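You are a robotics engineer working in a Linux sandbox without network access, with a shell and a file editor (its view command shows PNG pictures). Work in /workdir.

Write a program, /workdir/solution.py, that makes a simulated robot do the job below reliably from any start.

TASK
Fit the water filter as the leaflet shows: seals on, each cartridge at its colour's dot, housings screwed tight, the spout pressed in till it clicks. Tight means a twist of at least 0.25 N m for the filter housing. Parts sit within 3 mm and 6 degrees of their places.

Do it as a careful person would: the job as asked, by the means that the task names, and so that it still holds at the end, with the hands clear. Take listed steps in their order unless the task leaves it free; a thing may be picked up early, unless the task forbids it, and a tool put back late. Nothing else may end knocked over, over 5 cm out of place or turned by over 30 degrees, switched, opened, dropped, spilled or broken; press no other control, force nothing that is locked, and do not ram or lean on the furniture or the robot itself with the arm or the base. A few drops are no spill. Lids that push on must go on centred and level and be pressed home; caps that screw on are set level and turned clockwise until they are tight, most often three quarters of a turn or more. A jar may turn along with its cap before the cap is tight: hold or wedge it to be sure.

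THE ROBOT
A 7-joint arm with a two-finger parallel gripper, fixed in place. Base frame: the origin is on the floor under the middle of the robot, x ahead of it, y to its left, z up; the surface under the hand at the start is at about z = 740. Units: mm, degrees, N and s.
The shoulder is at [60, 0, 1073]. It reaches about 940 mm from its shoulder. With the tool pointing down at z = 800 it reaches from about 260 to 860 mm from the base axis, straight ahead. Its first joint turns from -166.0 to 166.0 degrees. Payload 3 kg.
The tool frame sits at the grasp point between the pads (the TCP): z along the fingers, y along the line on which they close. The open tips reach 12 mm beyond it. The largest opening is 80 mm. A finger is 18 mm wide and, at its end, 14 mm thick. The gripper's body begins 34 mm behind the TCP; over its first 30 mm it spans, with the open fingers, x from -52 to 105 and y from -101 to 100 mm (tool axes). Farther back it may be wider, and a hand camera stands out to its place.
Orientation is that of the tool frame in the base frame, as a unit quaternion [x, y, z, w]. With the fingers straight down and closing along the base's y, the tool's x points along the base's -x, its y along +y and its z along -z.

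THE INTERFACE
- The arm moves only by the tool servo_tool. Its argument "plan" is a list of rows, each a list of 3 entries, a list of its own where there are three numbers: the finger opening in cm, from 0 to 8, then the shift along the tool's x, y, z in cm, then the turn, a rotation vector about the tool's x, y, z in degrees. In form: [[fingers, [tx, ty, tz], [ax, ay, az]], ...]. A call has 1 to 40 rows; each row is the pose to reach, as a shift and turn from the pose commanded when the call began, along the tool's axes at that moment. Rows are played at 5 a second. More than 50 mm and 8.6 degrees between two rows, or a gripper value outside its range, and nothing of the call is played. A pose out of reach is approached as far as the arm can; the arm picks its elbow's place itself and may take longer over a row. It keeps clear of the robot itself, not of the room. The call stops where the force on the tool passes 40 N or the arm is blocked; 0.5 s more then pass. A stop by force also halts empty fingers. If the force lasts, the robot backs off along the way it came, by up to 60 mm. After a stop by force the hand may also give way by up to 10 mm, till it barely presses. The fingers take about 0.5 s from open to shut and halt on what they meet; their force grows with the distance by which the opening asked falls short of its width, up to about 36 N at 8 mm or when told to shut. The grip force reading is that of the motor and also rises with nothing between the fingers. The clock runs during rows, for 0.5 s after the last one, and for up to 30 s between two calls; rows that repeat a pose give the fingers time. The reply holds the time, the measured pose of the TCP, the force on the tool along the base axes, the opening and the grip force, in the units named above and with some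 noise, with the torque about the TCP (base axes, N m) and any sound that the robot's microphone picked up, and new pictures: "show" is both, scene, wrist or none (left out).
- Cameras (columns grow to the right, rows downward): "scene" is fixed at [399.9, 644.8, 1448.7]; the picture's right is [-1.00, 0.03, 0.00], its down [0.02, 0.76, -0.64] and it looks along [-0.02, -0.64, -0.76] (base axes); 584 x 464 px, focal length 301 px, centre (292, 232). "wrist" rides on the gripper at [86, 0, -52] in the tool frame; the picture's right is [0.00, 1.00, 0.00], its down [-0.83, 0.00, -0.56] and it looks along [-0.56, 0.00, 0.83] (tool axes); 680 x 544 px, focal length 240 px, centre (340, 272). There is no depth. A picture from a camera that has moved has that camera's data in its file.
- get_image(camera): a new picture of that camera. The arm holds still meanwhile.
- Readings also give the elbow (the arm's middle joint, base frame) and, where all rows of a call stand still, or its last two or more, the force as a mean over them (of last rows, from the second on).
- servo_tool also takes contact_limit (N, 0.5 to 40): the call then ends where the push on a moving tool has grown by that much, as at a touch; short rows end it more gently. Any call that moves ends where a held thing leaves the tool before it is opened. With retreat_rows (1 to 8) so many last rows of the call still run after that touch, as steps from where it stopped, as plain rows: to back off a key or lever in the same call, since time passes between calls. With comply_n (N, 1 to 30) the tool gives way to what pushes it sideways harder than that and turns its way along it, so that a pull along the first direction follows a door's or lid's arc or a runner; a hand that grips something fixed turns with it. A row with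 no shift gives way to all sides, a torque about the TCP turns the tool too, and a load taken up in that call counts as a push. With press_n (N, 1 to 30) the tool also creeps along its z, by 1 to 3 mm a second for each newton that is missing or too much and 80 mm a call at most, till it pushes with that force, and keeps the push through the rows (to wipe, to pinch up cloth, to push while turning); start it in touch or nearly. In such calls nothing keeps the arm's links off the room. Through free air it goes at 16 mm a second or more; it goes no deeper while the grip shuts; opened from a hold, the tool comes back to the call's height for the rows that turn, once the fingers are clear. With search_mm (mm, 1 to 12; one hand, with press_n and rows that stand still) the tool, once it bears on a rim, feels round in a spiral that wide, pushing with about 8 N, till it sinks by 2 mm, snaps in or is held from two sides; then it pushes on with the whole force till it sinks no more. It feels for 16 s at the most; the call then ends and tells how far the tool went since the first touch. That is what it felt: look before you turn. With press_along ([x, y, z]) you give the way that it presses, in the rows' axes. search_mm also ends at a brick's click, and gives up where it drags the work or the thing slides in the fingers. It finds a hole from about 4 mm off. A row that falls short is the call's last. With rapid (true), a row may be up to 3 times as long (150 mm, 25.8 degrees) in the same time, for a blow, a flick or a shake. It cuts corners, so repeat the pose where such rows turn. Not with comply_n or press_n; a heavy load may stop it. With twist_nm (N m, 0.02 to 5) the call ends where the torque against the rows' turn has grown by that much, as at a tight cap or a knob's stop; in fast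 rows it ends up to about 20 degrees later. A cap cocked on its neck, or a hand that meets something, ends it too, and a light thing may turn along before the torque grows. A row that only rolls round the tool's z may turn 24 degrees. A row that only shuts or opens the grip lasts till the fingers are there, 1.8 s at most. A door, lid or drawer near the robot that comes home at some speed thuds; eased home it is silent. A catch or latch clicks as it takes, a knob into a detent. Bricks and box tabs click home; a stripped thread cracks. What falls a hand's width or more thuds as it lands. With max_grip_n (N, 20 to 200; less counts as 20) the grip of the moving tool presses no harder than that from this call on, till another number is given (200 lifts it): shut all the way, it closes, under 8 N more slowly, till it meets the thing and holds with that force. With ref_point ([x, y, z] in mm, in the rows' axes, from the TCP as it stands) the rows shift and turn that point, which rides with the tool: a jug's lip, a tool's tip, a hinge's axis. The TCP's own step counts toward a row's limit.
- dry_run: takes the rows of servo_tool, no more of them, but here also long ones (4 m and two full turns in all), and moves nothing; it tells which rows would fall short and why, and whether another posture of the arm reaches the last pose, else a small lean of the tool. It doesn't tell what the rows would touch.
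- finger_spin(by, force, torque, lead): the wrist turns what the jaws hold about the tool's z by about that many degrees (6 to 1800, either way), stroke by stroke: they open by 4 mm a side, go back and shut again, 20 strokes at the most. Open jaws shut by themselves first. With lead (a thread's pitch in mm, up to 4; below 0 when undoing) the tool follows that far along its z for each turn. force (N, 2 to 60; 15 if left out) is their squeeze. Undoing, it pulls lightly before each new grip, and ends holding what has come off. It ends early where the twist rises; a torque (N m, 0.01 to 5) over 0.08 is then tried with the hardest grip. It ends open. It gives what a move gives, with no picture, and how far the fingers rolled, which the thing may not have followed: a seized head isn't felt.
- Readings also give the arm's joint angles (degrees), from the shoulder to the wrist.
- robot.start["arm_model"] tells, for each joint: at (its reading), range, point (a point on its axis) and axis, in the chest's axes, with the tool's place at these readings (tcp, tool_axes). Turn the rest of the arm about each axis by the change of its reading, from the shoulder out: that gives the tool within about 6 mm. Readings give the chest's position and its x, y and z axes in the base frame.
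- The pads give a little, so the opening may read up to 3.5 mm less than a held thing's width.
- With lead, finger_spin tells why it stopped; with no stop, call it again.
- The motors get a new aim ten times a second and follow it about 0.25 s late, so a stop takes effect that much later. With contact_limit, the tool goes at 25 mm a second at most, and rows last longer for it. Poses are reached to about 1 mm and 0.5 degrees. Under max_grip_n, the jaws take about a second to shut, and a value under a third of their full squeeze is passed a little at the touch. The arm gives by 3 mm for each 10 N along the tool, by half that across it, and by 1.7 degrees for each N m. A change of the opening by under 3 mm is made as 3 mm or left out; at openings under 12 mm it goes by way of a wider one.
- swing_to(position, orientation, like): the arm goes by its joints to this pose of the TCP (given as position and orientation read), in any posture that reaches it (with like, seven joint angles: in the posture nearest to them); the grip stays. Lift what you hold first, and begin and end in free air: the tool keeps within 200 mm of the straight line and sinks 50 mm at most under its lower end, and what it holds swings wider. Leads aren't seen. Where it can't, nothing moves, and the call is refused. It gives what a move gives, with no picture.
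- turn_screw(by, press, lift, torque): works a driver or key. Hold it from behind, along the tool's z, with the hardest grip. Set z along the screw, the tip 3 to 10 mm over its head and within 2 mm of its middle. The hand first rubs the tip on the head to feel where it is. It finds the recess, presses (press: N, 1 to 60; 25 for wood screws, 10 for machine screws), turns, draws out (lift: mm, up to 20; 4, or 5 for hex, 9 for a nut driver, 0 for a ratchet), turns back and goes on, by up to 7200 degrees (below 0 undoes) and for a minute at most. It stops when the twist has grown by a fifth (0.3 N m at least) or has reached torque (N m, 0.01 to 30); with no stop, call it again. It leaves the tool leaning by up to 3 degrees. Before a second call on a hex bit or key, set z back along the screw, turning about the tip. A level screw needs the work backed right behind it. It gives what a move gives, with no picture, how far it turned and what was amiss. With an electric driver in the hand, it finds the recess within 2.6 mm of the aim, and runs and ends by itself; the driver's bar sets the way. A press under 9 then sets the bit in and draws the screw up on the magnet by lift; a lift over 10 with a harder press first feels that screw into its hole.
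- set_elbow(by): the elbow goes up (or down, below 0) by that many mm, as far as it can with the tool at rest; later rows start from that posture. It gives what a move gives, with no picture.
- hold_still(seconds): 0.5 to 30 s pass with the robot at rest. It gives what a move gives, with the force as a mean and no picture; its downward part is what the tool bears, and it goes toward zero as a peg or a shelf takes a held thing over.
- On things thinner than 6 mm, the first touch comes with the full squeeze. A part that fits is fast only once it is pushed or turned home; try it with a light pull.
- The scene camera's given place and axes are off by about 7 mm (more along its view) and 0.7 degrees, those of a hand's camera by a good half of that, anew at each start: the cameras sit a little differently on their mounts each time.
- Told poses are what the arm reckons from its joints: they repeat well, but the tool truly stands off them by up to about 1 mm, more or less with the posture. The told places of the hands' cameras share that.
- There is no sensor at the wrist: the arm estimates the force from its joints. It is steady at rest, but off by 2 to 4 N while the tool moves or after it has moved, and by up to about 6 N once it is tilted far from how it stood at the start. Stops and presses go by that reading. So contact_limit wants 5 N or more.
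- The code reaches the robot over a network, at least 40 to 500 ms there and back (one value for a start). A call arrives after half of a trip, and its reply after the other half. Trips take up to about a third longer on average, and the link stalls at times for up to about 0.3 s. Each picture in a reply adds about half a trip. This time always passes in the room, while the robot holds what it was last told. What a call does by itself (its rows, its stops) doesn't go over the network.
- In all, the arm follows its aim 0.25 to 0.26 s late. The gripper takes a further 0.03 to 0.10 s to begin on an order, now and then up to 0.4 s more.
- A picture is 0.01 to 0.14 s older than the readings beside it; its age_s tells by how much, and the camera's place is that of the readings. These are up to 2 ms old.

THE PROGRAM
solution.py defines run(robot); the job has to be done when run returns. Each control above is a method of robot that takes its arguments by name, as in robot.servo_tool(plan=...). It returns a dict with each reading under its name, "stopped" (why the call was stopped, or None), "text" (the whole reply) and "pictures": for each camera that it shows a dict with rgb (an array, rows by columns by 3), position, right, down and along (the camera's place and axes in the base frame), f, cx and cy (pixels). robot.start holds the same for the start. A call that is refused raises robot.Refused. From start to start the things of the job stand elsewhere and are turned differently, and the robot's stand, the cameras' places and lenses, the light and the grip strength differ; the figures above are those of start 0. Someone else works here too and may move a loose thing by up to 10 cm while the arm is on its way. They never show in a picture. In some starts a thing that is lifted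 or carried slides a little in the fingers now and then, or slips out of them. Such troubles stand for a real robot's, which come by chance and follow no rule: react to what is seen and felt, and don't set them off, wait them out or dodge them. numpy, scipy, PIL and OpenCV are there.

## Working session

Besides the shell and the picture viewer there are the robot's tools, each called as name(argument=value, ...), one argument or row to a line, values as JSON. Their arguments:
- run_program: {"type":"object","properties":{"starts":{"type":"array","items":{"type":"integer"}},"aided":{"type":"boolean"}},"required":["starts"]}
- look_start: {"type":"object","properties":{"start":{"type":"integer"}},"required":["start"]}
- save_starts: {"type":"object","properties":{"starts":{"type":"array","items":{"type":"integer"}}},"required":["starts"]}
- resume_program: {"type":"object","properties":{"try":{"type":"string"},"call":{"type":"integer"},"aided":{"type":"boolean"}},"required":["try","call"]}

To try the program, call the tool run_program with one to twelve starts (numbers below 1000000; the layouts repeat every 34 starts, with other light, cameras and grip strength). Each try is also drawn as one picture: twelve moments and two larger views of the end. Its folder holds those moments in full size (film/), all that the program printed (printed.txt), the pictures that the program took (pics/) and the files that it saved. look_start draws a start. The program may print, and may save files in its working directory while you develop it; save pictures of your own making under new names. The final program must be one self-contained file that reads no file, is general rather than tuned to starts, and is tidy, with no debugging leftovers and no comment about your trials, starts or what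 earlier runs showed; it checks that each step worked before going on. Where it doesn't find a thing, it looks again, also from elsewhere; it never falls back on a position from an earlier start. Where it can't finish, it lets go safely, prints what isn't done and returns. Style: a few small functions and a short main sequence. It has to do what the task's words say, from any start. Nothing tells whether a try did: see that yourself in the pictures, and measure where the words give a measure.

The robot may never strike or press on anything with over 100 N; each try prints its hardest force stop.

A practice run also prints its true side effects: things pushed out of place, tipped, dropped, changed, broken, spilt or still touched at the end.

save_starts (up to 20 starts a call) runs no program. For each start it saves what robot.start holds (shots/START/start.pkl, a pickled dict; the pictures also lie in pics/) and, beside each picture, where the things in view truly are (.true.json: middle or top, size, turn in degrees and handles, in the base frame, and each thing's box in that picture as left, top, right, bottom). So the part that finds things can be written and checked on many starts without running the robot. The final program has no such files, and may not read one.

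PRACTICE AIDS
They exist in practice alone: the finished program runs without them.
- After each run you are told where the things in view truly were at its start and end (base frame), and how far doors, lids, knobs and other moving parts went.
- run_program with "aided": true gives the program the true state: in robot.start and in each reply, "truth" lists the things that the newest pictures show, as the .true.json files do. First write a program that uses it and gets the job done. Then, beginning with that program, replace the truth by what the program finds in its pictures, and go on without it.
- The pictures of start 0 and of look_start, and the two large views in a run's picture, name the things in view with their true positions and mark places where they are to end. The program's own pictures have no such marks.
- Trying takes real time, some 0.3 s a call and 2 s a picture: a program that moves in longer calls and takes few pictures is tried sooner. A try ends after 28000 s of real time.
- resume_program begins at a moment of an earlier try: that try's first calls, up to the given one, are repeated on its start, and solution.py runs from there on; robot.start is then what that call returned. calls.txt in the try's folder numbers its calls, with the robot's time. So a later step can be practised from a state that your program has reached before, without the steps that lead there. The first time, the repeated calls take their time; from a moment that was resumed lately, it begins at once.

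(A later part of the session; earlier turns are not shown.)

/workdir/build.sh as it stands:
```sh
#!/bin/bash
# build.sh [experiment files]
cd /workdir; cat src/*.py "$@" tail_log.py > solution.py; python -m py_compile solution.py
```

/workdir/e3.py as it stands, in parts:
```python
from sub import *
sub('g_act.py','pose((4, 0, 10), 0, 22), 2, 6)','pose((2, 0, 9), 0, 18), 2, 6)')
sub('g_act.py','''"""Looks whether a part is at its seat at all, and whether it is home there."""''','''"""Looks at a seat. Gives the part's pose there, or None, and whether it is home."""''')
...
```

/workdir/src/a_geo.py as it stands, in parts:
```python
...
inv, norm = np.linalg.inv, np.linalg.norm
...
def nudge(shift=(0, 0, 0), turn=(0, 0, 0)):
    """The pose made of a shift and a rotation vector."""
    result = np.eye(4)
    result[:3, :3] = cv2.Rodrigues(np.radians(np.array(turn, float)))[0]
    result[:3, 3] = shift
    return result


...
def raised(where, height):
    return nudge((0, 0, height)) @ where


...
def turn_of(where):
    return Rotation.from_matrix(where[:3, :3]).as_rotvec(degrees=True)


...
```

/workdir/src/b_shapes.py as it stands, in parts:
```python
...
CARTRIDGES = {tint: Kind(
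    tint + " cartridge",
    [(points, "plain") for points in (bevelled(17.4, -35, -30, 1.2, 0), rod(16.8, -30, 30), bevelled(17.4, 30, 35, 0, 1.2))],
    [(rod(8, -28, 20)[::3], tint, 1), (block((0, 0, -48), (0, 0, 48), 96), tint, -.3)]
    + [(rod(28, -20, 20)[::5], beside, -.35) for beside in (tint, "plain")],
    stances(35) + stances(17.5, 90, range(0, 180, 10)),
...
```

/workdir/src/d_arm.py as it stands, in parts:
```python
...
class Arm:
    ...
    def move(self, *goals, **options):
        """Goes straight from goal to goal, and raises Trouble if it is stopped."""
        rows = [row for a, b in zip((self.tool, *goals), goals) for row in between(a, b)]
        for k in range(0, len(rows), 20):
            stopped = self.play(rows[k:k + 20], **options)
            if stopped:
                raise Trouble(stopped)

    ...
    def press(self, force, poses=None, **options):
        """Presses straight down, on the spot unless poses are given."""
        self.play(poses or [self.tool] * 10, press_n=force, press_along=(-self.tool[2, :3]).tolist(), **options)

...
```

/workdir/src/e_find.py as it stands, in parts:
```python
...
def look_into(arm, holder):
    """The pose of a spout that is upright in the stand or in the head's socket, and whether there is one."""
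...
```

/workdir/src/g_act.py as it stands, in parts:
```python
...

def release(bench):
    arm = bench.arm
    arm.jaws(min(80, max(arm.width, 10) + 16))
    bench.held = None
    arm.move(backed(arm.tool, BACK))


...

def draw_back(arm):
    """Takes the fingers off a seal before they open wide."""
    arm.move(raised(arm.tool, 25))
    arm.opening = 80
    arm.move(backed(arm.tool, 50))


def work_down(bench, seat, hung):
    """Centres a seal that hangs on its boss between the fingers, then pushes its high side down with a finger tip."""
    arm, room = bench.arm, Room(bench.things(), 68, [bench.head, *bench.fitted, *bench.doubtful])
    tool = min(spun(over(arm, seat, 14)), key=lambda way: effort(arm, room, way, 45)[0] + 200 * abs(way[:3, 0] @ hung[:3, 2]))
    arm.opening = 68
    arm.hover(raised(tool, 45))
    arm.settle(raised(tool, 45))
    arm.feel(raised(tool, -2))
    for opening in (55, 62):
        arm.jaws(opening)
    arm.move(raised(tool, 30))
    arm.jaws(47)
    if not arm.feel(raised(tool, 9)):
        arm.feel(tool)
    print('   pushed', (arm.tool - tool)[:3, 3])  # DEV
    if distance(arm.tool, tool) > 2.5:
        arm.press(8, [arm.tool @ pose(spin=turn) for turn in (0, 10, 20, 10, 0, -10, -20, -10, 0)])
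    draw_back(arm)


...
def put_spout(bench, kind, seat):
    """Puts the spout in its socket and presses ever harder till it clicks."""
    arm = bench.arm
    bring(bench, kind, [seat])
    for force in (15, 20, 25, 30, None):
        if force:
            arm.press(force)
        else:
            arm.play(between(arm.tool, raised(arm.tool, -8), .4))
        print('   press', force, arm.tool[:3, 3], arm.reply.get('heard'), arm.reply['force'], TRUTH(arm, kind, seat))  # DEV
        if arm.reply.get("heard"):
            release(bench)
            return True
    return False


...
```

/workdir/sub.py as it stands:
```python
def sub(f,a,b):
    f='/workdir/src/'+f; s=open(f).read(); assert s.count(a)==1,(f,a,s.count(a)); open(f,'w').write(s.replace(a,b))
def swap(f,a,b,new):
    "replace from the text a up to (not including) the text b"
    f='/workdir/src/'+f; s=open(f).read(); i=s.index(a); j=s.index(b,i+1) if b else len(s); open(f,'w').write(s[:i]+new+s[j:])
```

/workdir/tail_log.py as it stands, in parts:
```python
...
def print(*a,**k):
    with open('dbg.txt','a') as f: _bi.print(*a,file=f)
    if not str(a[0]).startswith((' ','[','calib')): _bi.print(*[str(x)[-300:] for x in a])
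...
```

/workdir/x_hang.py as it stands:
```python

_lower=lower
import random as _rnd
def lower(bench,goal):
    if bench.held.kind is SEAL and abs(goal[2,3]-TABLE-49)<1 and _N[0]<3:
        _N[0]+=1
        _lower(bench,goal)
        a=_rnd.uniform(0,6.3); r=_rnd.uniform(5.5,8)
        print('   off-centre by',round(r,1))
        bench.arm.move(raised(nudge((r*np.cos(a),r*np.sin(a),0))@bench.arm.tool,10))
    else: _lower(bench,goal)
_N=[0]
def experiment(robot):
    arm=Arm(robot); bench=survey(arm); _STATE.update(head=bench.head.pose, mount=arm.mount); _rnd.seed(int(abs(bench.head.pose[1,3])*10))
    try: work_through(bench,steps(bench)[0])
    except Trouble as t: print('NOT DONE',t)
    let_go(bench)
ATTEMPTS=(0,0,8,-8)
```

run_program(
  starts=[6,9,10,11,13,16],
  aided=true,
)

```text
start 6: the program ran to its end; ended at 280 s after 142 calls; force stops 0; side effects: none; picture: runs/034_start6/film.png
truly, at the start (base frame, mm): black seal middle [757.0, 302.0, 754.0], turned -102.0 degrees; white cartridge middle [584.0, 498.0, 775.0], turned -155.0 degrees; black seal middle [740.0, 223.0, 754.0], turned -102.0 degrees; black cartridge middle [650.0, 447.0, 775.0], turned 179.0 degrees; black seal middle [724.0, 145.0, 754.0], turned -102.0 degrees; orange cartridge middle [575.0, 337.0, 775.0], turned 25.0 degrees; filter housing middle [557.0, -144.0, 767.0], turned -14.0 degrees; filter housing middle [676.0, -221.0, 767.0], turned 76.0 degrees; filter housing middle [688.0, -94.0, 790.0], turned -92.0 degrees; spout middle [752.0, -34.0, 818.0], turned 11.0 degrees
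truly, at the end (base frame, mm): black seal middle [638.0, 275.0, 772.0], turned -109.0 degrees; white cartridge middle [584.0, 498.0, 775.0], turned -155.0 degrees; black seal middle [639.0, 190.0, 772.0], turned -108.0 degrees; black cartridge middle [650.0, 447.0, 775.0], turned 179.0 degrees; black seal middle [639.0, 106.0, 772.0], turned -112.0 degrees; orange cartridge middle [575.0, 337.0, 775.0], turned 25.0 degrees; filter housing middle [557.0, -144.0, 767.0], turned -14.0 degrees; filter housing middle [676.0, -221.0, 767.0], turned 76.0 degrees; filter housing middle [688.0, -94.0, 790.0], turned -92.0 degrees; spout middle [752.0, -34.0, 818.0], turned 11.0 degrees; spout stand middle [747.0, -5.0, 754.0], turned -79.0 degrees; seal rest middle [739.0, 224.0, 746.0], turned -102.0 degrees; leaflet middle [917.0, 176.0, 873.0], turned -92.0 degrees

start 9: the program ran to its end; ended at 332 s after 173 calls; force stops 1, the hardest at 40 N; side effects: none; picture: runs/034_start9/film.png
truly, at the start (base frame, mm): black seal middle [738.0, 476.0, 754.0], turned -96.0 degrees; white cartridge middle [436.0, 483.0, 775.0], turned -35.0 degrees; black seal middle [729.0, 396.0, 754.0], turned -96.0 degrees; black cartridge middle [659.0, 505.0, 775.0], turned 21.0 degrees; black seal middle [721.0, 317.0, 754.0], turned -96.0 degrees; orange cartridge middle [519.0, 362.0, 775.0], turned -170.0 degrees; filter housing middle [555.0, 69.0, 767.0], turned -171.0 degrees; filter housing middle [524.0, -74.0, 767.0], turned 154.0 degrees; filter housing middle [723.0, -26.0, 790.0], turned -70.0 degrees; spout middle [757.0, 97.0, 818.0], turned 11.0 degrees
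truly, at the end (base frame, mm): black seal middle [638.0, 376.0, 772.0], turned -79.0 degrees; white cartridge middle [436.0, 483.0, 775.0], turned -35.0 degrees; black seal middle [638.0, 291.0, 772.0], turned -110.0 degrees; black cartridge middle [659.0, 505.0, 775.0], turned 21.0 degrees; black seal middle [637.0, 205.0, 772.0], turned -104.0 degrees; orange cartridge middle [519.0, 362.0, 775.0], turned -170.0 degrees; filter housing middle [555.0, 69.0, 767.0], turned -171.0 degrees; filter housing middle [524.0, -74.0, 767.0], turned 154.0 degrees; filter housing middle [723.0, -26.0, 790.0], turned -70.0 degrees; spout middle [757.0, 97.0, 818.0], turned 11.0 degrees; spout stand middle [751.0, 126.0, 754.0], turned -79.0 degrees; seal rest middle [729.0, 397.0, 746.0], turned -96.0 degrees; leaflet middle [925.0, 255.0, 873.0], turned -87.0 degrees

start 10: the program ran to its end; ended at 274 s after 144 calls; force stops 1, the hardest at 40 N; side effects: none; picture: runs/034_start10/film.png
truly, at the start (base frame, mm): black seal middle [730.0, 307.0, 754.0], turned -80.0 degrees; white cartridge middle [637.0, 493.0, 775.0], turned -125.0 degrees; black seal middle [745.0, 228.0, 754.0], turned -80.0 degrees; black cartridge middle [702.0, 401.0, 775.0], turned 42.0 degrees; black seal middle [759.0, 150.0, 754.0], turned -80.0 degrees; orange cartridge middle [512.0, 414.0, 775.0], turned -48.0 degrees; filter housing middle [515.0, -66.0, 767.0], turned -24.0 degrees; filter housing middle [563.0, -202.0, 767.0], turned -156.0 degrees; filter housing middle [743.0, -127.0, 767.0], turned -39.0 degrees; spout middle [732.0, 10.0, 818.0], turned 6.0 degrees; spout stand middle [729.0, 40.0, 754.0], turned -84.0 degrees; seal rest middle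 [745.0, 228.0, 746.0], turned -80.0 degrees
truly, at the end (base frame, mm): black seal middle [638.0, 275.0, 772.0], turned -74.0 degrees; white cartridge middle [637.0, 493.0, 775.0], turned -125.0 degrees; black seal middle [639.0, 190.0, 772.0], turned -87.0 degrees; black cartridge middle [702.0, 401.0, 775.0], turned 42.0 degrees; black seal middle [637.0, 105.0, 772.0], turned -73.0 degrees; orange cartridge middle [512.0, 414.0, 775.0], turned -48.0 degrees; filter housing middle [515.0, -66.0, 767.0], turned -24.0 degrees; filter housing middle [563.0, -202.0, 767.0], turned -156.0 degrees; filter housing middle [743.0, -127.0, 767.0], turned -39.0 degrees; spout middle [732.0, 10.0, 818.0], turned 6.0 degrees; spout stand middle [729.0, 40.0, 754.0], turned -84.0 degrees; seal rest middle [744.0, 228.0, 746.0], turned -80.0 degrees; leaflet middle [922.0, 185.0, 873.0], turned -91.0 degrees

start 11: the program ran to its end; ended at 173 s after 92 calls; force stops 0; side effects: none; picture: runs/034_start11/film.png
truly, at the start (base frame, mm): black seal middle [846.0, -197.0, 754.0], turned -128.0 degrees; white cartridge middle [833.0, 28.0, 775.0], turned 25.0 degrees; black seal middle [797.0, -260.0, 754.0], turned -128.0 degrees; black cartridge middle [848.0, -98.0, 775.0], turned -129.0 degrees; black seal middle [747.0, -323.0, 754.0], turned -128.0 degrees; orange cartridge middle [671.0, 19.0, 775.0], turned 52.0 degrees; filter housing middle [509.0, -252.0, 767.0], turned -121.0 degrees; filter housing middle [394.0, -408.0, 767.0], turned -84.0 degrees; filter housing middle [562.0, -477.0, 790.0], turned -118.0 degrees; spout middle [642.0, -419.0, 818.0], turned -47.0 degrees
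truly, at the end (base frame, mm): black seal middle [752.0, -150.0, 772.0], turned -135.0 degrees; black seal middle [692.0, -211.0, 772.0], turned -135.0 degrees; black cartridge middle [848.0, -98.0, 775.0], turned -129.0 degrees; black seal middle [631.0, -271.0, 772.0], turned -118.0 degrees; orange cartridge middle [671.0, 19.0, 775.0], turned 52.0 degrees; filter housing middle [509.0, -252.0, 767.0], turned -121.0 degrees; filter housing middle [394.0, -408.0, 767.0], turned -84.0 degrees; filter housing middle [562.0, -477.0, 790.0], turned -118.0 degrees; spout middle [642.0, -419.0, 818.0], turned -47.0 degrees; spout stand middle [664.0, -398.0, 754.0], turned -137.0 degrees; seal rest middle [797.0, -260.0, 746.0], turned -128.0 degrees; leaflet middle [819.0, -480.0, 873.0], turned -138.0 degrees

start 13: the program ran to its end; ended at 308 s after 188 calls; force stops 0; side effects: none; picture: runs/034_start13/film.png
truly, at the start (base frame, mm): black seal middle [768.0, 454.0, 754.0], turned -109.0 degrees; white cartridge middle [648.0, 675.0, 775.0], turned 20.0 degrees; black seal middle [742.0, 378.0, 754.0], turned -109.0 degrees; black cartridge middle [705.0, 594.0, 775.0], turned 120.0 degrees; black seal middle [715.0, 303.0, 754.0], turned -109.0 degrees; orange cartridge middle [530.0, 583.0, 775.0], turned -159.0 degrees; filter housing middle [453.0, 81.0, 767.0], turned 73.0 degrees; filter housing middle [618.0, -139.0, 767.0], turned -135.0 degrees; filter housing middle [717.0, -4.0, 767.0], turned -128.0 degrees; spout middle [749.0, 113.0, 818.0], turned 2.0 degrees
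truly, at the end (base frame, mm): black seal middle [637.0, 375.0, 772.0], turned -108.0 degrees; white cartridge middle [648.0, 675.0, 775.0], turned 20.0 degrees; black seal middle [638.0, 290.0, 772.0], turned -136.0 degrees; black cartridge middle [705.0, 594.0, 775.0], turned 120.0 degrees; black seal middle [639.0, 205.0, 772.0], turned -111.0 degrees; orange cartridge middle [530.0, 583.0, 775.0], turned -159.0 degrees; filter housing middle [453.0, 81.0, 767.0], turned 73.0 degrees; filter housing middle [618.0, -139.0, 767.0], turned -135.0 degrees; filter housing middle [717.0, -4.0, 767.0], turned -128.0 degrees; spout middle [749.0, 113.0, 818.0], turned 2.0 degrees; spout stand middle [748.0, 142.0, 754.0], turned -88.0 degrees; seal rest middle [743.0, 383.0, 746.0], turned -109.0 degrees; leaflet middle [929.0, 265.0, 873.0], turned -89.0 degrees

start 16: the program ran to its end; ended at 195 s after 107 calls; force stops 0; side effects: none; picture: runs/034_start16/film.png
truly, at the start (base frame, mm): black seal middle [730.0, 261.0, 754.0], turned -94.0 degrees; white cartridge middle [736.0, 451.0, 775.0], turned -121.0 degrees; black seal middle [725.0, 181.0, 754.0], turned -94.0 degrees; black cartridge middle [740.0, 348.0, 775.0], turned -122.0 degrees; black seal middle [719.0, 102.0, 754.0], turned -94.0 degrees; orange cartridge middle [493.0, 193.0, 775.0], turned 145.0 degrees; filter housing middle [473.0, -165.0, 767.0], turned -95.0 degrees; filter housing middle [725.0, -350.0, 767.0], turned -172.0 degrees; filter housing middle [716.0, -248.0, 767.0], turned -180.0 degrees; spout middle [755.0, -123.0, 818.0], turned -3.0 degrees; seal rest middle [725.0, 181.0, 746.0], turned -94.0 degrees
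truly, at the end (base frame, mm): black seal middle [638.0, 175.0, 772.0], turned -112.0 degrees; white cartridge middle [736.0, 451.0, 775.0], turned -121.0 degrees; black seal middle [638.0, 90.0, 772.0], turned -104.0 degrees; black cartridge middle [740.0, 348.0, 775.0], turned -122.0 degrees; black seal middle [639.0, 5.0, 772.0], turned -103.0 degrees; orange cartridge middle [493.0, 193.0, 775.0], turned 145.0 degrees; filter housing middle [473.0, -165.0, 767.0], turned -95.0 degrees; filter housing middle [725.0, -350.0, 767.0], turned -172.0 degrees; filter housing middle [716.0, -248.0, 767.0], turned -180.0 degrees; spout middle [755.0, -123.0, 818.0], turned -3.0 degrees; spout stand middle [757.0, -93.0, 754.0], turned -93.0 degrees; seal rest middle [725.0, 182.0, 746.0], turned -94.0 degrees; leaflet middle [919.0, 15.0, 873.0], turned -91.0 degrees
```

```bash
cd /workdir && for s in 6 9 10 11 13 16; do echo == $s; grep "inspect\|pushed\|passed its" runs/034_start$s/dbg.txt | grep -B1 -A2 "pushed" | cut -c1-100; done
```

```text
== 6
   inspect seal [ 0.01 -0.19  6.99] 16.5 1.0 T[ 0.1 -1.1  8. ] tilt 16/0
   pushed [-0.35  1.64  2.4 ]
   inspect seal [ 0.01  0.24 -0.92] 2.4 0.75 T[ 0.1 -0.1  0. ] tilt 0/0
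   inspect seal [-1.22  2.05  6.75] 21.5 0.96 T[ 0.   3.9 11. ] tilt 23/0
   pushed [ 0.11 -0.06 14.6 ]
   inspect seal [ 0.29 -0.33 -0.97] 3.0 0.7 T[ 1.  -0.1  0. ] tilt 0/0
   inspect seal [-0.93  0.03  8.27] 18.8 0.86 T[-1.  -0.1  9. ] tilt 20/0
   pushed [ 0.57 -0.66 15.4 ]
   inspect seal [ 1.05  0.66 -0.24] 2.3 0.75 T[1.  0.9 0. ] tilt 0/0
== 9
   inspect seal [ 0.89 -1.47  9.38] 19.0 0.84 T[ 0.7 -0.3  9. ] tilt 20/0
   pushed [-0.9   0.92 15.4 ]
   #62 servo_tool [637.  375.8 801. ] 47.0 stopped in row 3: the force on the tool passed its limit 
   inspect seal [0.07 0.16 0.51] 3.2 0.82 T[-0.3  0.7  0. ] tilt 0/0
   inspect seal [-0.18 -0.9   7.91] 17.6 1.0 T[-0.4 -0.3  9. ] tilt 18/0
   pushed [0.11 0.22 2.  ]
   inspect seal [-0.03 -1.07  8.42] 18.8 0.99 T[-0.4 -1.3  9. ] tilt 20/0
   pushed [0.21 0.82 9.5 ]
   inspect seal [ 0.17 -0.86  7.6 ] 16.8 0.97 T[-0.4 -0.3  8. ] tilt 18/0
   pushed [ 0.11  0.12 15.4 ]
   inspect seal [-0.01  0.45  0.43] 3.4 0.81 T[-0.4  0.7  0. ] tilt 0/0
   inspect seal [ 0.37  4.07 10.98] 23.6 1.0 T[-0.5  4.7 11. ] tilt 24/0
   pushed [-0.08  0.32 15.5 ]
   inspect seal [-0.25 -0.69  0.5 ] 2.7 0.78 T[-1.5 -0.3  0. ] tilt 0/0
== 10
   inspect seal [-0.84 -0.18  8.67] 16.8 0.93 T[-1.5 -0.3  9. ] tilt 18/0
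   pushed [0.09 0.07 1.9 ]
   inspect seal [-1.12 -0.27  8.81] 18.6 0.99 T[-1.5 -0.3  9. ] tilt 20/0
   pushed [0.89 0.07 1.9 ]
   inspect seal [0.48 0.3  0.29] 3.0 0.76 T[ 0.5 -0.3  0. ] tilt 0/0
   inspect seal [ 3.87 -0.18 10.71] 22.1 0.96 T[ 3.4 -0.3 11. ] tilt 24/0
   pushed [-0.2  -0.23 15.6 ]
   inspect seal [-0.68  0.23  0.5 ] 2.1 0.79 T[-1.6 -0.3  0. ] tilt 0/0
== 11
== 13
   inspect seal [-0.12 -0.03  7.77] 13.3 1.0 T[-1.2 -1.1  8. ] tilt 18/0
   pushed [-0.25  0.1   1.  ]
   inspect seal [-0.91  0.37 -0.06] 4.9 0.8 T[-2.2 -1.1  0. ] tilt 0/0
   inspect seal [-0.94  0.12  8.07] 18.0 0.85 T[-2.4 -1.1  9. ] tilt 18/0
   pushed [1.23 0.1  3.5 ]
   inspect seal [-0.93  0.7   7.81] 17.0 0.88 T[-2.4 -0.1  9. ] tilt 18/0
   pushed [1.03 0.1  2.4 ]
   inspect seal [-0.85  0.67  6.98] 17.3 1.0 T[-2.4 -0.1  8. ] tilt 18/0
   pushed [ 0.93 -0.3   2.8 ]
   inspect seal [-0.87  0.44  6.86] 16.0 0.96 T[-2.4 -1.1  8. ] tilt 16/0
   pushed [ 0.23  0.1  14.8 ]
   inspect seal [ 0.27  0.4  -0.62] 4.1 0.76 T[-1.4 -1.1  0. ] tilt 0/0
   inspect seal [-2.67  3.51 10.  ] 24.0 1.0 T[-3.5  2.9 11. ] tilt 25/0
   pushed [ 0.21  0.   15.1 ]
   inspect seal [ 0.63 -0.2  -0.13] 3.1 0.72 T[-0.5 -1.1  0. ] tilt 0/0
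== 16
   inspect seal [-4.37  0.79 10.27] 24.2 1.0 T[-3.   1.6 11. ] tilt 25/0
   pushed [ 0.4   0.77 17.  ]
   inspect seal [0.82 0.39 0.03] 2.1 0.74 T[1.  0.6 0. ] tilt 0/0
   inspect seal [-0.47  0.26 -0.23] 1.8 0.83 T[1.  0.6 0. ] tilt 0/0
```

```bash
cd /workdir && cat > e4.py <<'E'
from sub import *
sub('g_act.py','''"""Centres a seal that hangs on its boss between the fingers, then pushes its high side down with a finger tip."""''',
'''"""Centres a seal that hangs on its boss between the fingers. Then one presses on its high side and slides off the boss."""''')
swap('g_act.py','    arm.move(raised(tool, 30))','    draw_back(arm)','''    low = np.sign(tool[:3, 1] @ hung[:3, 2])
    slide = [raised(tool, 20) @ nudge((0, low * aside, 0)) for aside in np.clip(np.linspace(14, 3, 22), 7.5, 12)]
    arm.move(raised(tool, 20), slide[0])
    arm.press(10, slide)
    print('   pushed', (inv(tool) @ arm.tool)[:3, 3] * (1, low, -1), arm.reply['force'])  # DEV
''')
E
python e4.py; ./build.sh x_hang.py
```

```text
(no output)
```

run_program(
  starts=[6,9,10,13,16,20],
  aided=true,
)

```text
start 6: the program ran to its end; ended at 294 s after 143 calls; force stops 1, the hardest at 40 N; side effects: none; picture: runs/035_start6/film.png
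truly, at the start (base frame, mm): black seal middle [757.0, 302.0, 754.0], turned -102.0 degrees; white cartridge middle [584.0, 498.0, 775.0], turned -155.0 degrees; black seal middle [740.0, 223.0, 754.0], turned -102.0 degrees; black cartridge middle [650.0, 447.0, 775.0], turned 179.0 degrees; black seal middle [724.0, 145.0, 754.0], turned -102.0 degrees; orange cartridge middle [575.0, 337.0, 775.0], turned 25.0 degrees; filter housing middle [557.0, -144.0, 767.0], turned -14.0 degrees; filter housing middle [676.0, -221.0, 767.0], turned 76.0 degrees; filter housing middle [688.0, -94.0, 790.0], turned -92.0 degrees; spout middle [752.0, -34.0, 818.0], turned 11.0 degrees
truly, at the end (base frame, mm): black seal middle [638.0, 276.0, 772.0], turned -110.0 degrees; white cartridge middle [584.0, 498.0, 775.0], turned -155.0 degrees; black seal middle [638.0, 190.0, 772.0], turned -103.0 degrees; black cartridge middle [650.0, 447.0, 775.0], turned 179.0 degrees; black seal middle [639.0, 105.0, 772.0], turned -106.0 degrees; orange cartridge middle [575.0, 337.0, 775.0], turned 25.0 degrees; filter housing middle [557.0, -144.0, 767.0], turned -14.0 degrees; filter housing middle [676.0, -221.0, 767.0], turned 76.0 degrees; filter housing middle [688.0, -94.0, 790.0], turned -92.0 degrees; spout middle [752.0, -34.0, 818.0], turned 11.0 degrees; seal rest middle [740.0, 223.0, 746.0], turned -102.0 degrees; spout stand middle [747.0, -5.0, 754.0], turned -79.0 degrees; leaflet middle [917.0, 176.0, 873.0], turned -92.0 degrees

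start 9: the program ran to its end; ended at 241 s after 120 calls; force stops 0; side effects: none; picture: runs/035_start9/film.png
truly, at the start (base frame, mm): black seal middle [738.0, 476.0, 754.0], turned -96.0 degrees; white cartridge middle [436.0, 483.0, 775.0], turned -35.0 degrees; black seal middle [729.0, 396.0, 754.0], turned -96.0 degrees; black cartridge middle [659.0, 505.0, 775.0], turned 21.0 degrees; black seal middle [721.0, 317.0, 754.0], turned -96.0 degrees; orange cartridge middle [519.0, 362.0, 775.0], turned -170.0 degrees; filter housing middle [555.0, 69.0, 767.0], turned -171.0 degrees; filter housing middle [524.0, -74.0, 767.0], turned 154.0 degrees; filter housing middle [723.0, -26.0, 790.0], turned -70.0 degrees; spout middle [757.0, 97.0, 818.0], turned 11.0 degrees
truly, at the end (base frame, mm): black seal middle [637.0, 376.0, 772.0], turned -73.0 degrees; white cartridge middle [436.0, 483.0, 775.0], turned -35.0 degrees; black seal middle [637.0, 290.0, 772.0], turned -107.0 degrees; black cartridge middle [659.0, 505.0, 775.0], turned 21.0 degrees; black seal middle [638.0, 205.0, 772.0], turned -102.0 degrees; orange cartridge middle [519.0, 362.0, 775.0], turned -170.0 degrees; filter housing middle [555.0, 69.0, 767.0], turned -171.0 degrees; filter housing middle [524.0, -74.0, 767.0], turned 154.0 degrees; filter housing middle [723.0, -26.0, 790.0], turned -70.0 degrees; spout middle [757.0, 97.0, 818.0], turned 11.0 degrees; spout stand middle [751.0, 126.0, 754.0], turned -79.0 degrees; seal rest middle [730.0, 396.0, 746.0], turned -96.0 degrees; leaflet middle [925.0, 255.0, 873.0], turned -87.0 degrees

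start 10: the program ran to its end; ended at 207 s after 103 calls; force stops 0; side effects: none; picture: runs/035_start10/film.png
truly, at the start (base frame, mm): black seal middle [730.0, 307.0, 754.0], turned -80.0 degrees; white cartridge middle [637.0, 493.0, 775.0], turned -125.0 degrees; black seal middle [745.0, 228.0, 754.0], turned -80.0 degrees; black cartridge middle [702.0, 401.0, 775.0], turned 42.0 degrees; black seal middle [759.0, 150.0, 754.0], turned -80.0 degrees; orange cartridge middle [512.0, 414.0, 775.0], turned -48.0 degrees; filter housing middle [515.0, -66.0, 767.0], turned -24.0 degrees; filter housing middle [563.0, -202.0, 767.0], turned -156.0 degrees; filter housing middle [743.0, -127.0, 767.0], turned -39.0 degrees; spout middle [732.0, 10.0, 818.0], turned 6.0 degrees; spout stand middle [729.0, 40.0, 754.0], turned -84.0 degrees; seal rest middle [745.0, 228.0, 746.0], turned -80.0 degrees
truly, at the end (base frame, mm): black seal middle [638.0, 275.0, 772.0], turned -73.0 degrees; white cartridge middle [637.0, 493.0, 775.0], turned -125.0 degrees; black seal middle [638.0, 189.0, 772.0], turned -92.0 degrees; black cartridge middle [702.0, 401.0, 775.0], turned 42.0 degrees; black seal middle [637.0, 105.0, 772.0], turned -75.0 degrees; orange cartridge middle [512.0, 414.0, 775.0], turned -48.0 degrees; filter housing middle [515.0, -66.0, 767.0], turned -24.0 degrees; filter housing middle [563.0, -202.0, 767.0], turned -156.0 degrees; filter housing middle [743.0, -127.0, 767.0], turned -39.0 degrees; spout middle [732.0, 10.0, 818.0], turned 6.0 degrees; spout stand middle [729.0, 40.0, 754.0], turned -84.0 degrees; seal rest middle [746.0, 230.0, 746.0], turned -80.0 degrees; leaflet middle [922.0, 185.0, 873.0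], turned -91.0 degrees

start 13: the program ran to its end; ended at 230 s after 135 calls; force stops 0; side effects: none; picture: runs/035_start13/film.png
truly, at the start (base frame, mm): black seal middle [768.0, 454.0, 754.0], turned -109.0 degrees; white cartridge middle [648.0, 675.0, 775.0], turned 20.0 degrees; black seal middle [742.0, 378.0, 754.0], turned -109.0 degrees; black cartridge middle [705.0, 594.0, 775.0], turned 120.0 degrees; black seal middle [715.0, 303.0, 754.0], turned -109.0 degrees; orange cartridge middle [530.0, 583.0, 775.0], turned -159.0 degrees; filter housing middle [453.0, 81.0, 767.0], turned 73.0 degrees; filter housing middle [618.0, -139.0, 767.0], turned -135.0 degrees; filter housing middle [717.0, -4.0, 767.0], turned -128.0 degrees; spout middle [749.0, 113.0, 818.0], turned 2.0 degrees
truly, at the end (base frame, mm): black seal middle [638.0, 375.0, 772.0], turned -110.0 degrees; white cartridge middle [648.0, 675.0, 775.0], turned 20.0 degrees; black seal middle [638.0, 291.0, 772.0], turned -123.0 degrees; black cartridge middle [705.0, 594.0, 775.0], turned 120.0 degrees; black seal middle [637.0, 205.0, 772.0], turned -120.0 degrees; orange cartridge middle [530.0, 583.0, 775.0], turned -159.0 degrees; filter housing middle [453.0, 81.0, 767.0], turned 73.0 degrees; filter housing middle [618.0, -139.0, 767.0], turned -135.0 degrees; filter housing middle [717.0, -4.0, 767.0], turned -128.0 degrees; spout middle [749.0, 113.0, 818.0], turned 2.0 degrees; spout stand middle [748.0, 142.0, 754.0], turned -88.0 degrees; seal rest middle [743.0, 382.0, 746.0], turned -109.0 degrees; leaflet middle [929.0, 265.0, 873.0], turned -89.0 degrees

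start 16: the program ran to its end; ended at 201 s after 112 calls; force stops 0; side effects: none; picture: runs/035_start16/film.png
truly, at the start (base frame, mm): black seal middle [730.0, 261.0, 754.0], turned -94.0 degrees; white cartridge middle [736.0, 451.0, 775.0], turned -121.0 degrees; black seal middle [725.0, 181.0, 754.0], turned -94.0 degrees; black cartridge middle [740.0, 348.0, 775.0], turned -122.0 degrees; black seal middle [719.0, 102.0, 754.0], turned -94.0 degrees; orange cartridge middle [493.0, 193.0, 775.0], turned 145.0 degrees; filter housing middle [473.0, -165.0, 767.0], turned -95.0 degrees; filter housing middle [725.0, -350.0, 767.0], turned -172.0 degrees; filter housing middle [716.0, -248.0, 767.0], turned -180.0 degrees; spout middle [755.0, -123.0, 818.0], turned -3.0 degrees; seal rest middle [725.0, 181.0, 746.0], turned -94.0 degrees
truly, at the end (base frame, mm): black seal middle [639.0, 175.0, 772.0], turned -107.0 degrees; white cartridge middle [736.0, 451.0, 775.0], turned -121.0 degrees; black seal middle [638.0, 90.0, 772.0], turned -106.0 degrees; black cartridge middle [740.0, 348.0, 775.0], turned -122.0 degrees; black seal middle [638.0, 4.0, 772.0], turned -104.0 degrees; orange cartridge middle [493.0, 193.0, 775.0], turned 145.0 degrees; filter housing middle [473.0, -165.0, 767.0], turned -95.0 degrees; filter housing middle [725.0, -350.0, 767.0], turned -172.0 degrees; filter housing middle [716.0, -248.0, 767.0], turned -180.0 degrees; spout middle [755.0, -123.0, 818.0], turned -3.0 degrees; spout stand middle [757.0, -93.0, 754.0], turned -93.0 degrees; seal rest middle [725.0, 182.0, 746.0], turned -94.0 degrees; leaflet middle [919.0, 15.0, 873.0], turned -91.0 degrees

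start 20: the program ran to its end; ended at 232 s after 122 calls; force stops 0; side effects: none; picture: runs/035_start20/film.png
truly, at the start (base frame, mm): black seal middle [750.0, 306.0, 754.0], turned -97.0 degrees; white cartridge middle [468.0, 452.0, 775.0], turned 102.0 degrees; black seal middle [740.0, 226.0, 754.0], turned -97.0 degrees; black cartridge middle [560.0, 285.0, 775.0], turned -75.0 degrees; black seal middle [731.0, 147.0, 754.0], turned -97.0 degrees; orange cartridge middle [454.0, 258.0, 775.0], turned -87.0 degrees; filter housing middle [517.0, -53.0, 767.0], turned 2.0 degrees; filter housing middle [564.0, -211.0, 767.0], turned 102.0 degrees; filter housing middle [783.0, -92.0, 790.0], turned -127.0 degrees; spout middle [744.0, 9.0, 818.0], turned 9.0 degrees; seal rest middle [740.0, 226.0, 746.0], turned -97.0 degrees
truly, at the end (base frame, mm): black seal middle [637.0, 275.0, 772.0], turned -90.0 degrees; white cartridge middle [468.0, 452.0, 775.0], turned 102.0 degrees; black seal middle [639.0, 191.0, 772.0], turned -108.0 degrees; black cartridge middle [560.0, 285.0, 775.0], turned -75.0 degrees; black seal middle [638.0, 105.0, 772.0], turned -104.0 degrees; orange cartridge middle [454.0, 258.0, 775.0], turned -87.0 degrees; filter housing middle [517.0, -53.0, 767.0], turned 2.0 degrees; filter housing middle [564.0, -211.0, 767.0], turned 102.0 degrees; filter housing middle [783.0, -92.0, 790.0], turned -127.0 degrees; spout middle [744.0, 9.0, 818.0], turned 9.0 degrees; spout stand middle [740.0, 39.0, 754.0], turned -81.0 degrees; seal rest middle [740.0, 225.0, 746.0], turned -97.0 degrees; leaflet middle [920.0, 190.0, 873.0], turned -90.0 degrees
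```

```bash
cd /workdir && for s in 6 9 10 13 16 20; do echo == $s; grep "inspect\|pushed\|passed its" runs/035_start$s/dbg.txt | grep -B2 -A1 "pushed" | cut -c1-100; done
```

```text
== 6
   inspect seal [-0.87 -0.06  7.01] 17.0 1.0 T[-1.  -0.1  9. ] tilt 18/0
   pushed [0.37 7.14 0.3 ] [-2.6, -1.7, 9.5]
   inspect seal [ 0.62  0.73 -0.62] 2.9 0.72 T[0.  0.9 0. ] tilt 0/0
   inspect seal [-0.92  0.32  7.59] 18.7 0.96 T[-1.   0.9  9. ] tilt 20/0
   pushed [-0.45  7.29  0.6 ] [-4.3, -0.9, 10.3]
   inspect seal [ 0.11 -0.02 -0.72] 2.0 0.72 T[-0.  -0.1  0. ] tilt 0/0
   inspect seal [-0.59  0.2   7.25] 15.6 0.87 T[-0.1 -0.1  8. ] tilt 17/0
   #138 servo_tool [627.9 111.8 798.1] 61.9 stopped in row 4: the force on the tool passed its limit
   pushed [ 0.32 12.14 12.1 ] [-0.1, 0.3, -0.3]
   inspect seal [ 0.66 -0.14 -0.58] 1.8 0.8 T[ 0.9 -0.1  0. ] tilt 0/0
== 9
   inspect seal [ 4.03 -2.23 11.66] 24.2 0.97 T[ 3.7 -1.3 11. ] tilt 25/0
   pushed [ 0.15 10.86 12.1 ] [3.1, -1.7, 9.9]
   inspect seal [-0.5   0.07  0.72] 4.3 0.8 T[-1.3  0.7  0. ] tilt 0/0
   inspect seal [-0.56 -1.16  8.52] 18.6 1.0 T[-0.4 -1.3  9. ] tilt 20/0
   pushed [-0.07  7.37  0.4 ] [-2.2, -1.3, 8.8]
   inspect seal [-0.33 -0.2   0.81] 2.7 0.77 T[-1.4 -0.3  0. ] tilt 0/0
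== 10
   inspect seal [-0.61 -0.56  0.15] 2.5 0.83 T[-0.5 -1.4  0. ] tilt 0/0
   inspect seal [0.77 0.36 9.25] 18.7 0.84 T[ 0.4 -0.4  9. ] tilt 20/0
   pushed [-0.18 10.41 12.3 ] [5.4, 2.9, 9.9]
   inspect seal [-0.8   0.21  0.64] 2.9 0.8 T[-1.6 -0.4  0. ] tilt 0/0
== 13
   inspect seal [ 1.83 -1.01  9.86] 11.2 1.0 T[ 1.9 -2.1 11. ] tilt 24/0
   pushed [-0.46 11.86 12.5 ] [4.5, -3.8, 11.1]
   inspect seal [-0.14 -0.05 -0.27] 3.9 0.75 T[-1.1 -1.1  0. ] tilt 0/0
   inspect seal [-0.17  0.57 -0.19] 2.2 0.76 T[-1.3 -0.1  0. ] tilt 0/0
   inspect seal [-0.59  0.8   6.93] 16.7 1.0 T[-1.5 -0.1  8. ] tilt 18/0
   pushed [ 0.87 11.17 12.5 ] [1.3, 5.8, 11.6]
   inspect seal [-0.29  0.36  6.48] 13.9 1.0 T[-1.5 -1.1  7. ] tilt 14/0
   pushed [ 0.05 12.17 13.  ] [4.6, 3.1, 10.4]
   inspect seal [-0.91 -0.04 -0.22] 3.4 0.79 T[-2.5 -1.1  0. ] tilt 0/0
== 16
   inspect seal [-0.71  0.45  7.48] 17.9 1.0 T[-0.   0.6  9. ] tilt 19/0
   pushed [-0.05  7.14 -0.  ] [-4.1, 0.6, 8.6]
   inspect seal [ 0.85 -0.27 -0.19] 2.0 0.72 T[2.  0.6 0. ] tilt 0/0
== 20
   inspect seal [-0.59 -0.08 -0.66] 2.7 0.79 T[-1. -1.  0.] tilt 0/0
   inspect seal [-1.11 -1.85  7.63] 21.5 1.0 T[-0.1 -4.  10. ] tilt 24/0
   pushed [0.1  7.74 0.5 ] [-2.2, -2.1, 10.0]
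   inspect seal [ 0.19  0.36 -0.21] 3.9 0.75 T[ 0.9 -0.   0. ] tilt 0/0
   inspect seal [ 0.59  4.42 10.29] 24.1 1.0 T[ 0.9  4.  11. ] tilt 25/0
   pushed [-0.58 10.97 12.1 ] [0.2, 5.7, 9.9]
   inspect seal [-0.18 -0.17 -0.34] 2.2 0.75 T[-0.1 -1.   0. ] tilt 0/0
```

```bash
cd /workdir && cat > e5.py <<'E'
from sub import *
sub('g_act.py','''            release(bench)
            return True
    return False
''','''            release(bench)
            where, seen = look_into(arm, bench.head)
            return seen and norm(turn_of(inv(seat) @ where)) < 5
    return False
''')
sub('g_act.py','''"""Puts the spout in its socket and presses ever harder till it clicks."""''','''"""Puts the spout in its socket, presses ever harder till it clicks, and looks whether it points the right way."""''')
E
python e5.py; cat x_cfg.py x_drop.py x_few.py ev.py
```

```text
DROP_KIND = lambda kind: kind is SPOUT
DROP_MAX, DROP_FROM, DROP_ALL, DROP_STEPS = 1, .05, False, (3,)

# dev only: lets go of things in mid-carry, to try the recovery
import os as _os
_carry = carry
_DROP = dict(n=0, last=False)
def carry(bench, goal):
    arm, kind = bench.arm, bench.held.kind
    rng = _DROP.setdefault('rng', np.random.default_rng(int(abs(bench.head.pose[0, 3] * 1000))))
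    if not (DROP_KIND(kind) and _DROP['n'] < DROP_MAX and not _DROP['last'] and (DROP_ALL or not bench.is_open(goal[:3, 3]))):
        _DROP['last'] = False
        return _carry(bench, goal)
    move = arm.move
    def dropping(*goals):
        rows = [row for a, b in zip((arm.tool, *goals), goals) for row in between(a, b)]
        k = int(rng.integers(int(len(rows) * DROP_FROM), len(rows)))
        if k > 12: move(*rows[:k - 3]); rows = rows[k - 3:]; k = 3
        ways = [inv(arm.tool) @ g for g in rows[:k + 3]]
        arm.call('servo_tool', plan=[[0 if i < k else min(8, arm.width / 10 + 1.2), (w[:3, 3] / 10).tolist(), turn_of(w).tolist()] for i, w in enumerate(ways)])
        arm.opening = min(80, arm.width + 4); bench.held = None
        arm.play([arm.tool] * 8)
        _DROP['n'] += 1; _DROP['last'] = True
        T = [t for t in arm.reply['truth'] if t['name'].endswith(kind.name)]
        print('   DROPPED', [(tuple(int(x) for x in apply(inv(bench.head.pose), t['centre'])), t['tilt']) for t in T])
        raise Trouble('dropped')
    arm.move = dropping
    try: _carry(bench, goal)
    finally: del arm.move
_print = print
def experiment(robot):
    arm = Arm(robot); bench = survey(arm)
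    _STATE.update(head=bench.head.pose, mount=arm.mount)
    try:
        for k, jobs in enumerate(steps(bench)):
            if k in DROP_STEPS: work_through(bench, jobs)
        print('all done; drops', _DROP['n'])
    except Trouble as t: print('FAILED', t)
ATTEMPTS = (0, 0, 8, -8, 16)
"""events from an aided log: jumps of things that the hand does not explain"""
import sys,glob,pickle,numpy as np
from scipy.spatial.transform import Rotation as R
np.set_printoptions(precision=1,suppress=True,linewidth=170)
for d in sorted(glob.glob(sys.argv[1])):
    L=pickle.load(open(d+'/log.pkl','rb'))['log']; print('==',d)
    prev=None
    for n,e in enumerate(L,1):
        T=e.get('truth') or []; p=np.array(e['position']); M=R.from_quat(e['orientation']).as_matrix()
        shut=e['call']=='servo_tool' and e['args']['plan'][-1][0]==0
        if shut and T:
            c=[t for t in T if t['name'].split()[-1] in('seal','cartridge','housing','spout')]
            if prev: c=[t for t in c if t['name']==prev[0]]
            if not c: continue
            t=min(c,key=lambda t:np.linalg.norm(t['centre']-p)); rel=M.T@(t['centre']-p)
            if prev and np.linalg.norm(rel-prev[1])>1.8: print(' #%d'%n,t['name'],'rel',prev[1],'->',rel,'tilt',prev[2],t['tilt'],'w',e['width'],'rows',len(e['args']['plan']),'z',p[2],(e['stopped'] or '')[:60])
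            prev=(t['name'],rel,t['tilt'])
        else: prev=None
```

```bash
cd /workdir && cat > x_cfg.py <<'E'
DROP_KIND = lambda kind: kind in CARTRIDGES.values()
DROP_MAX, DROP_FROM, DROP_ALL, DROP_STEPS = 3, .05, False, (1,)
ATTEMPTS = (0, 0, 8, -8, 16, -16, 0)
E
./build.sh x_cfg.py x_drop.py
```

```text
(no output)
```

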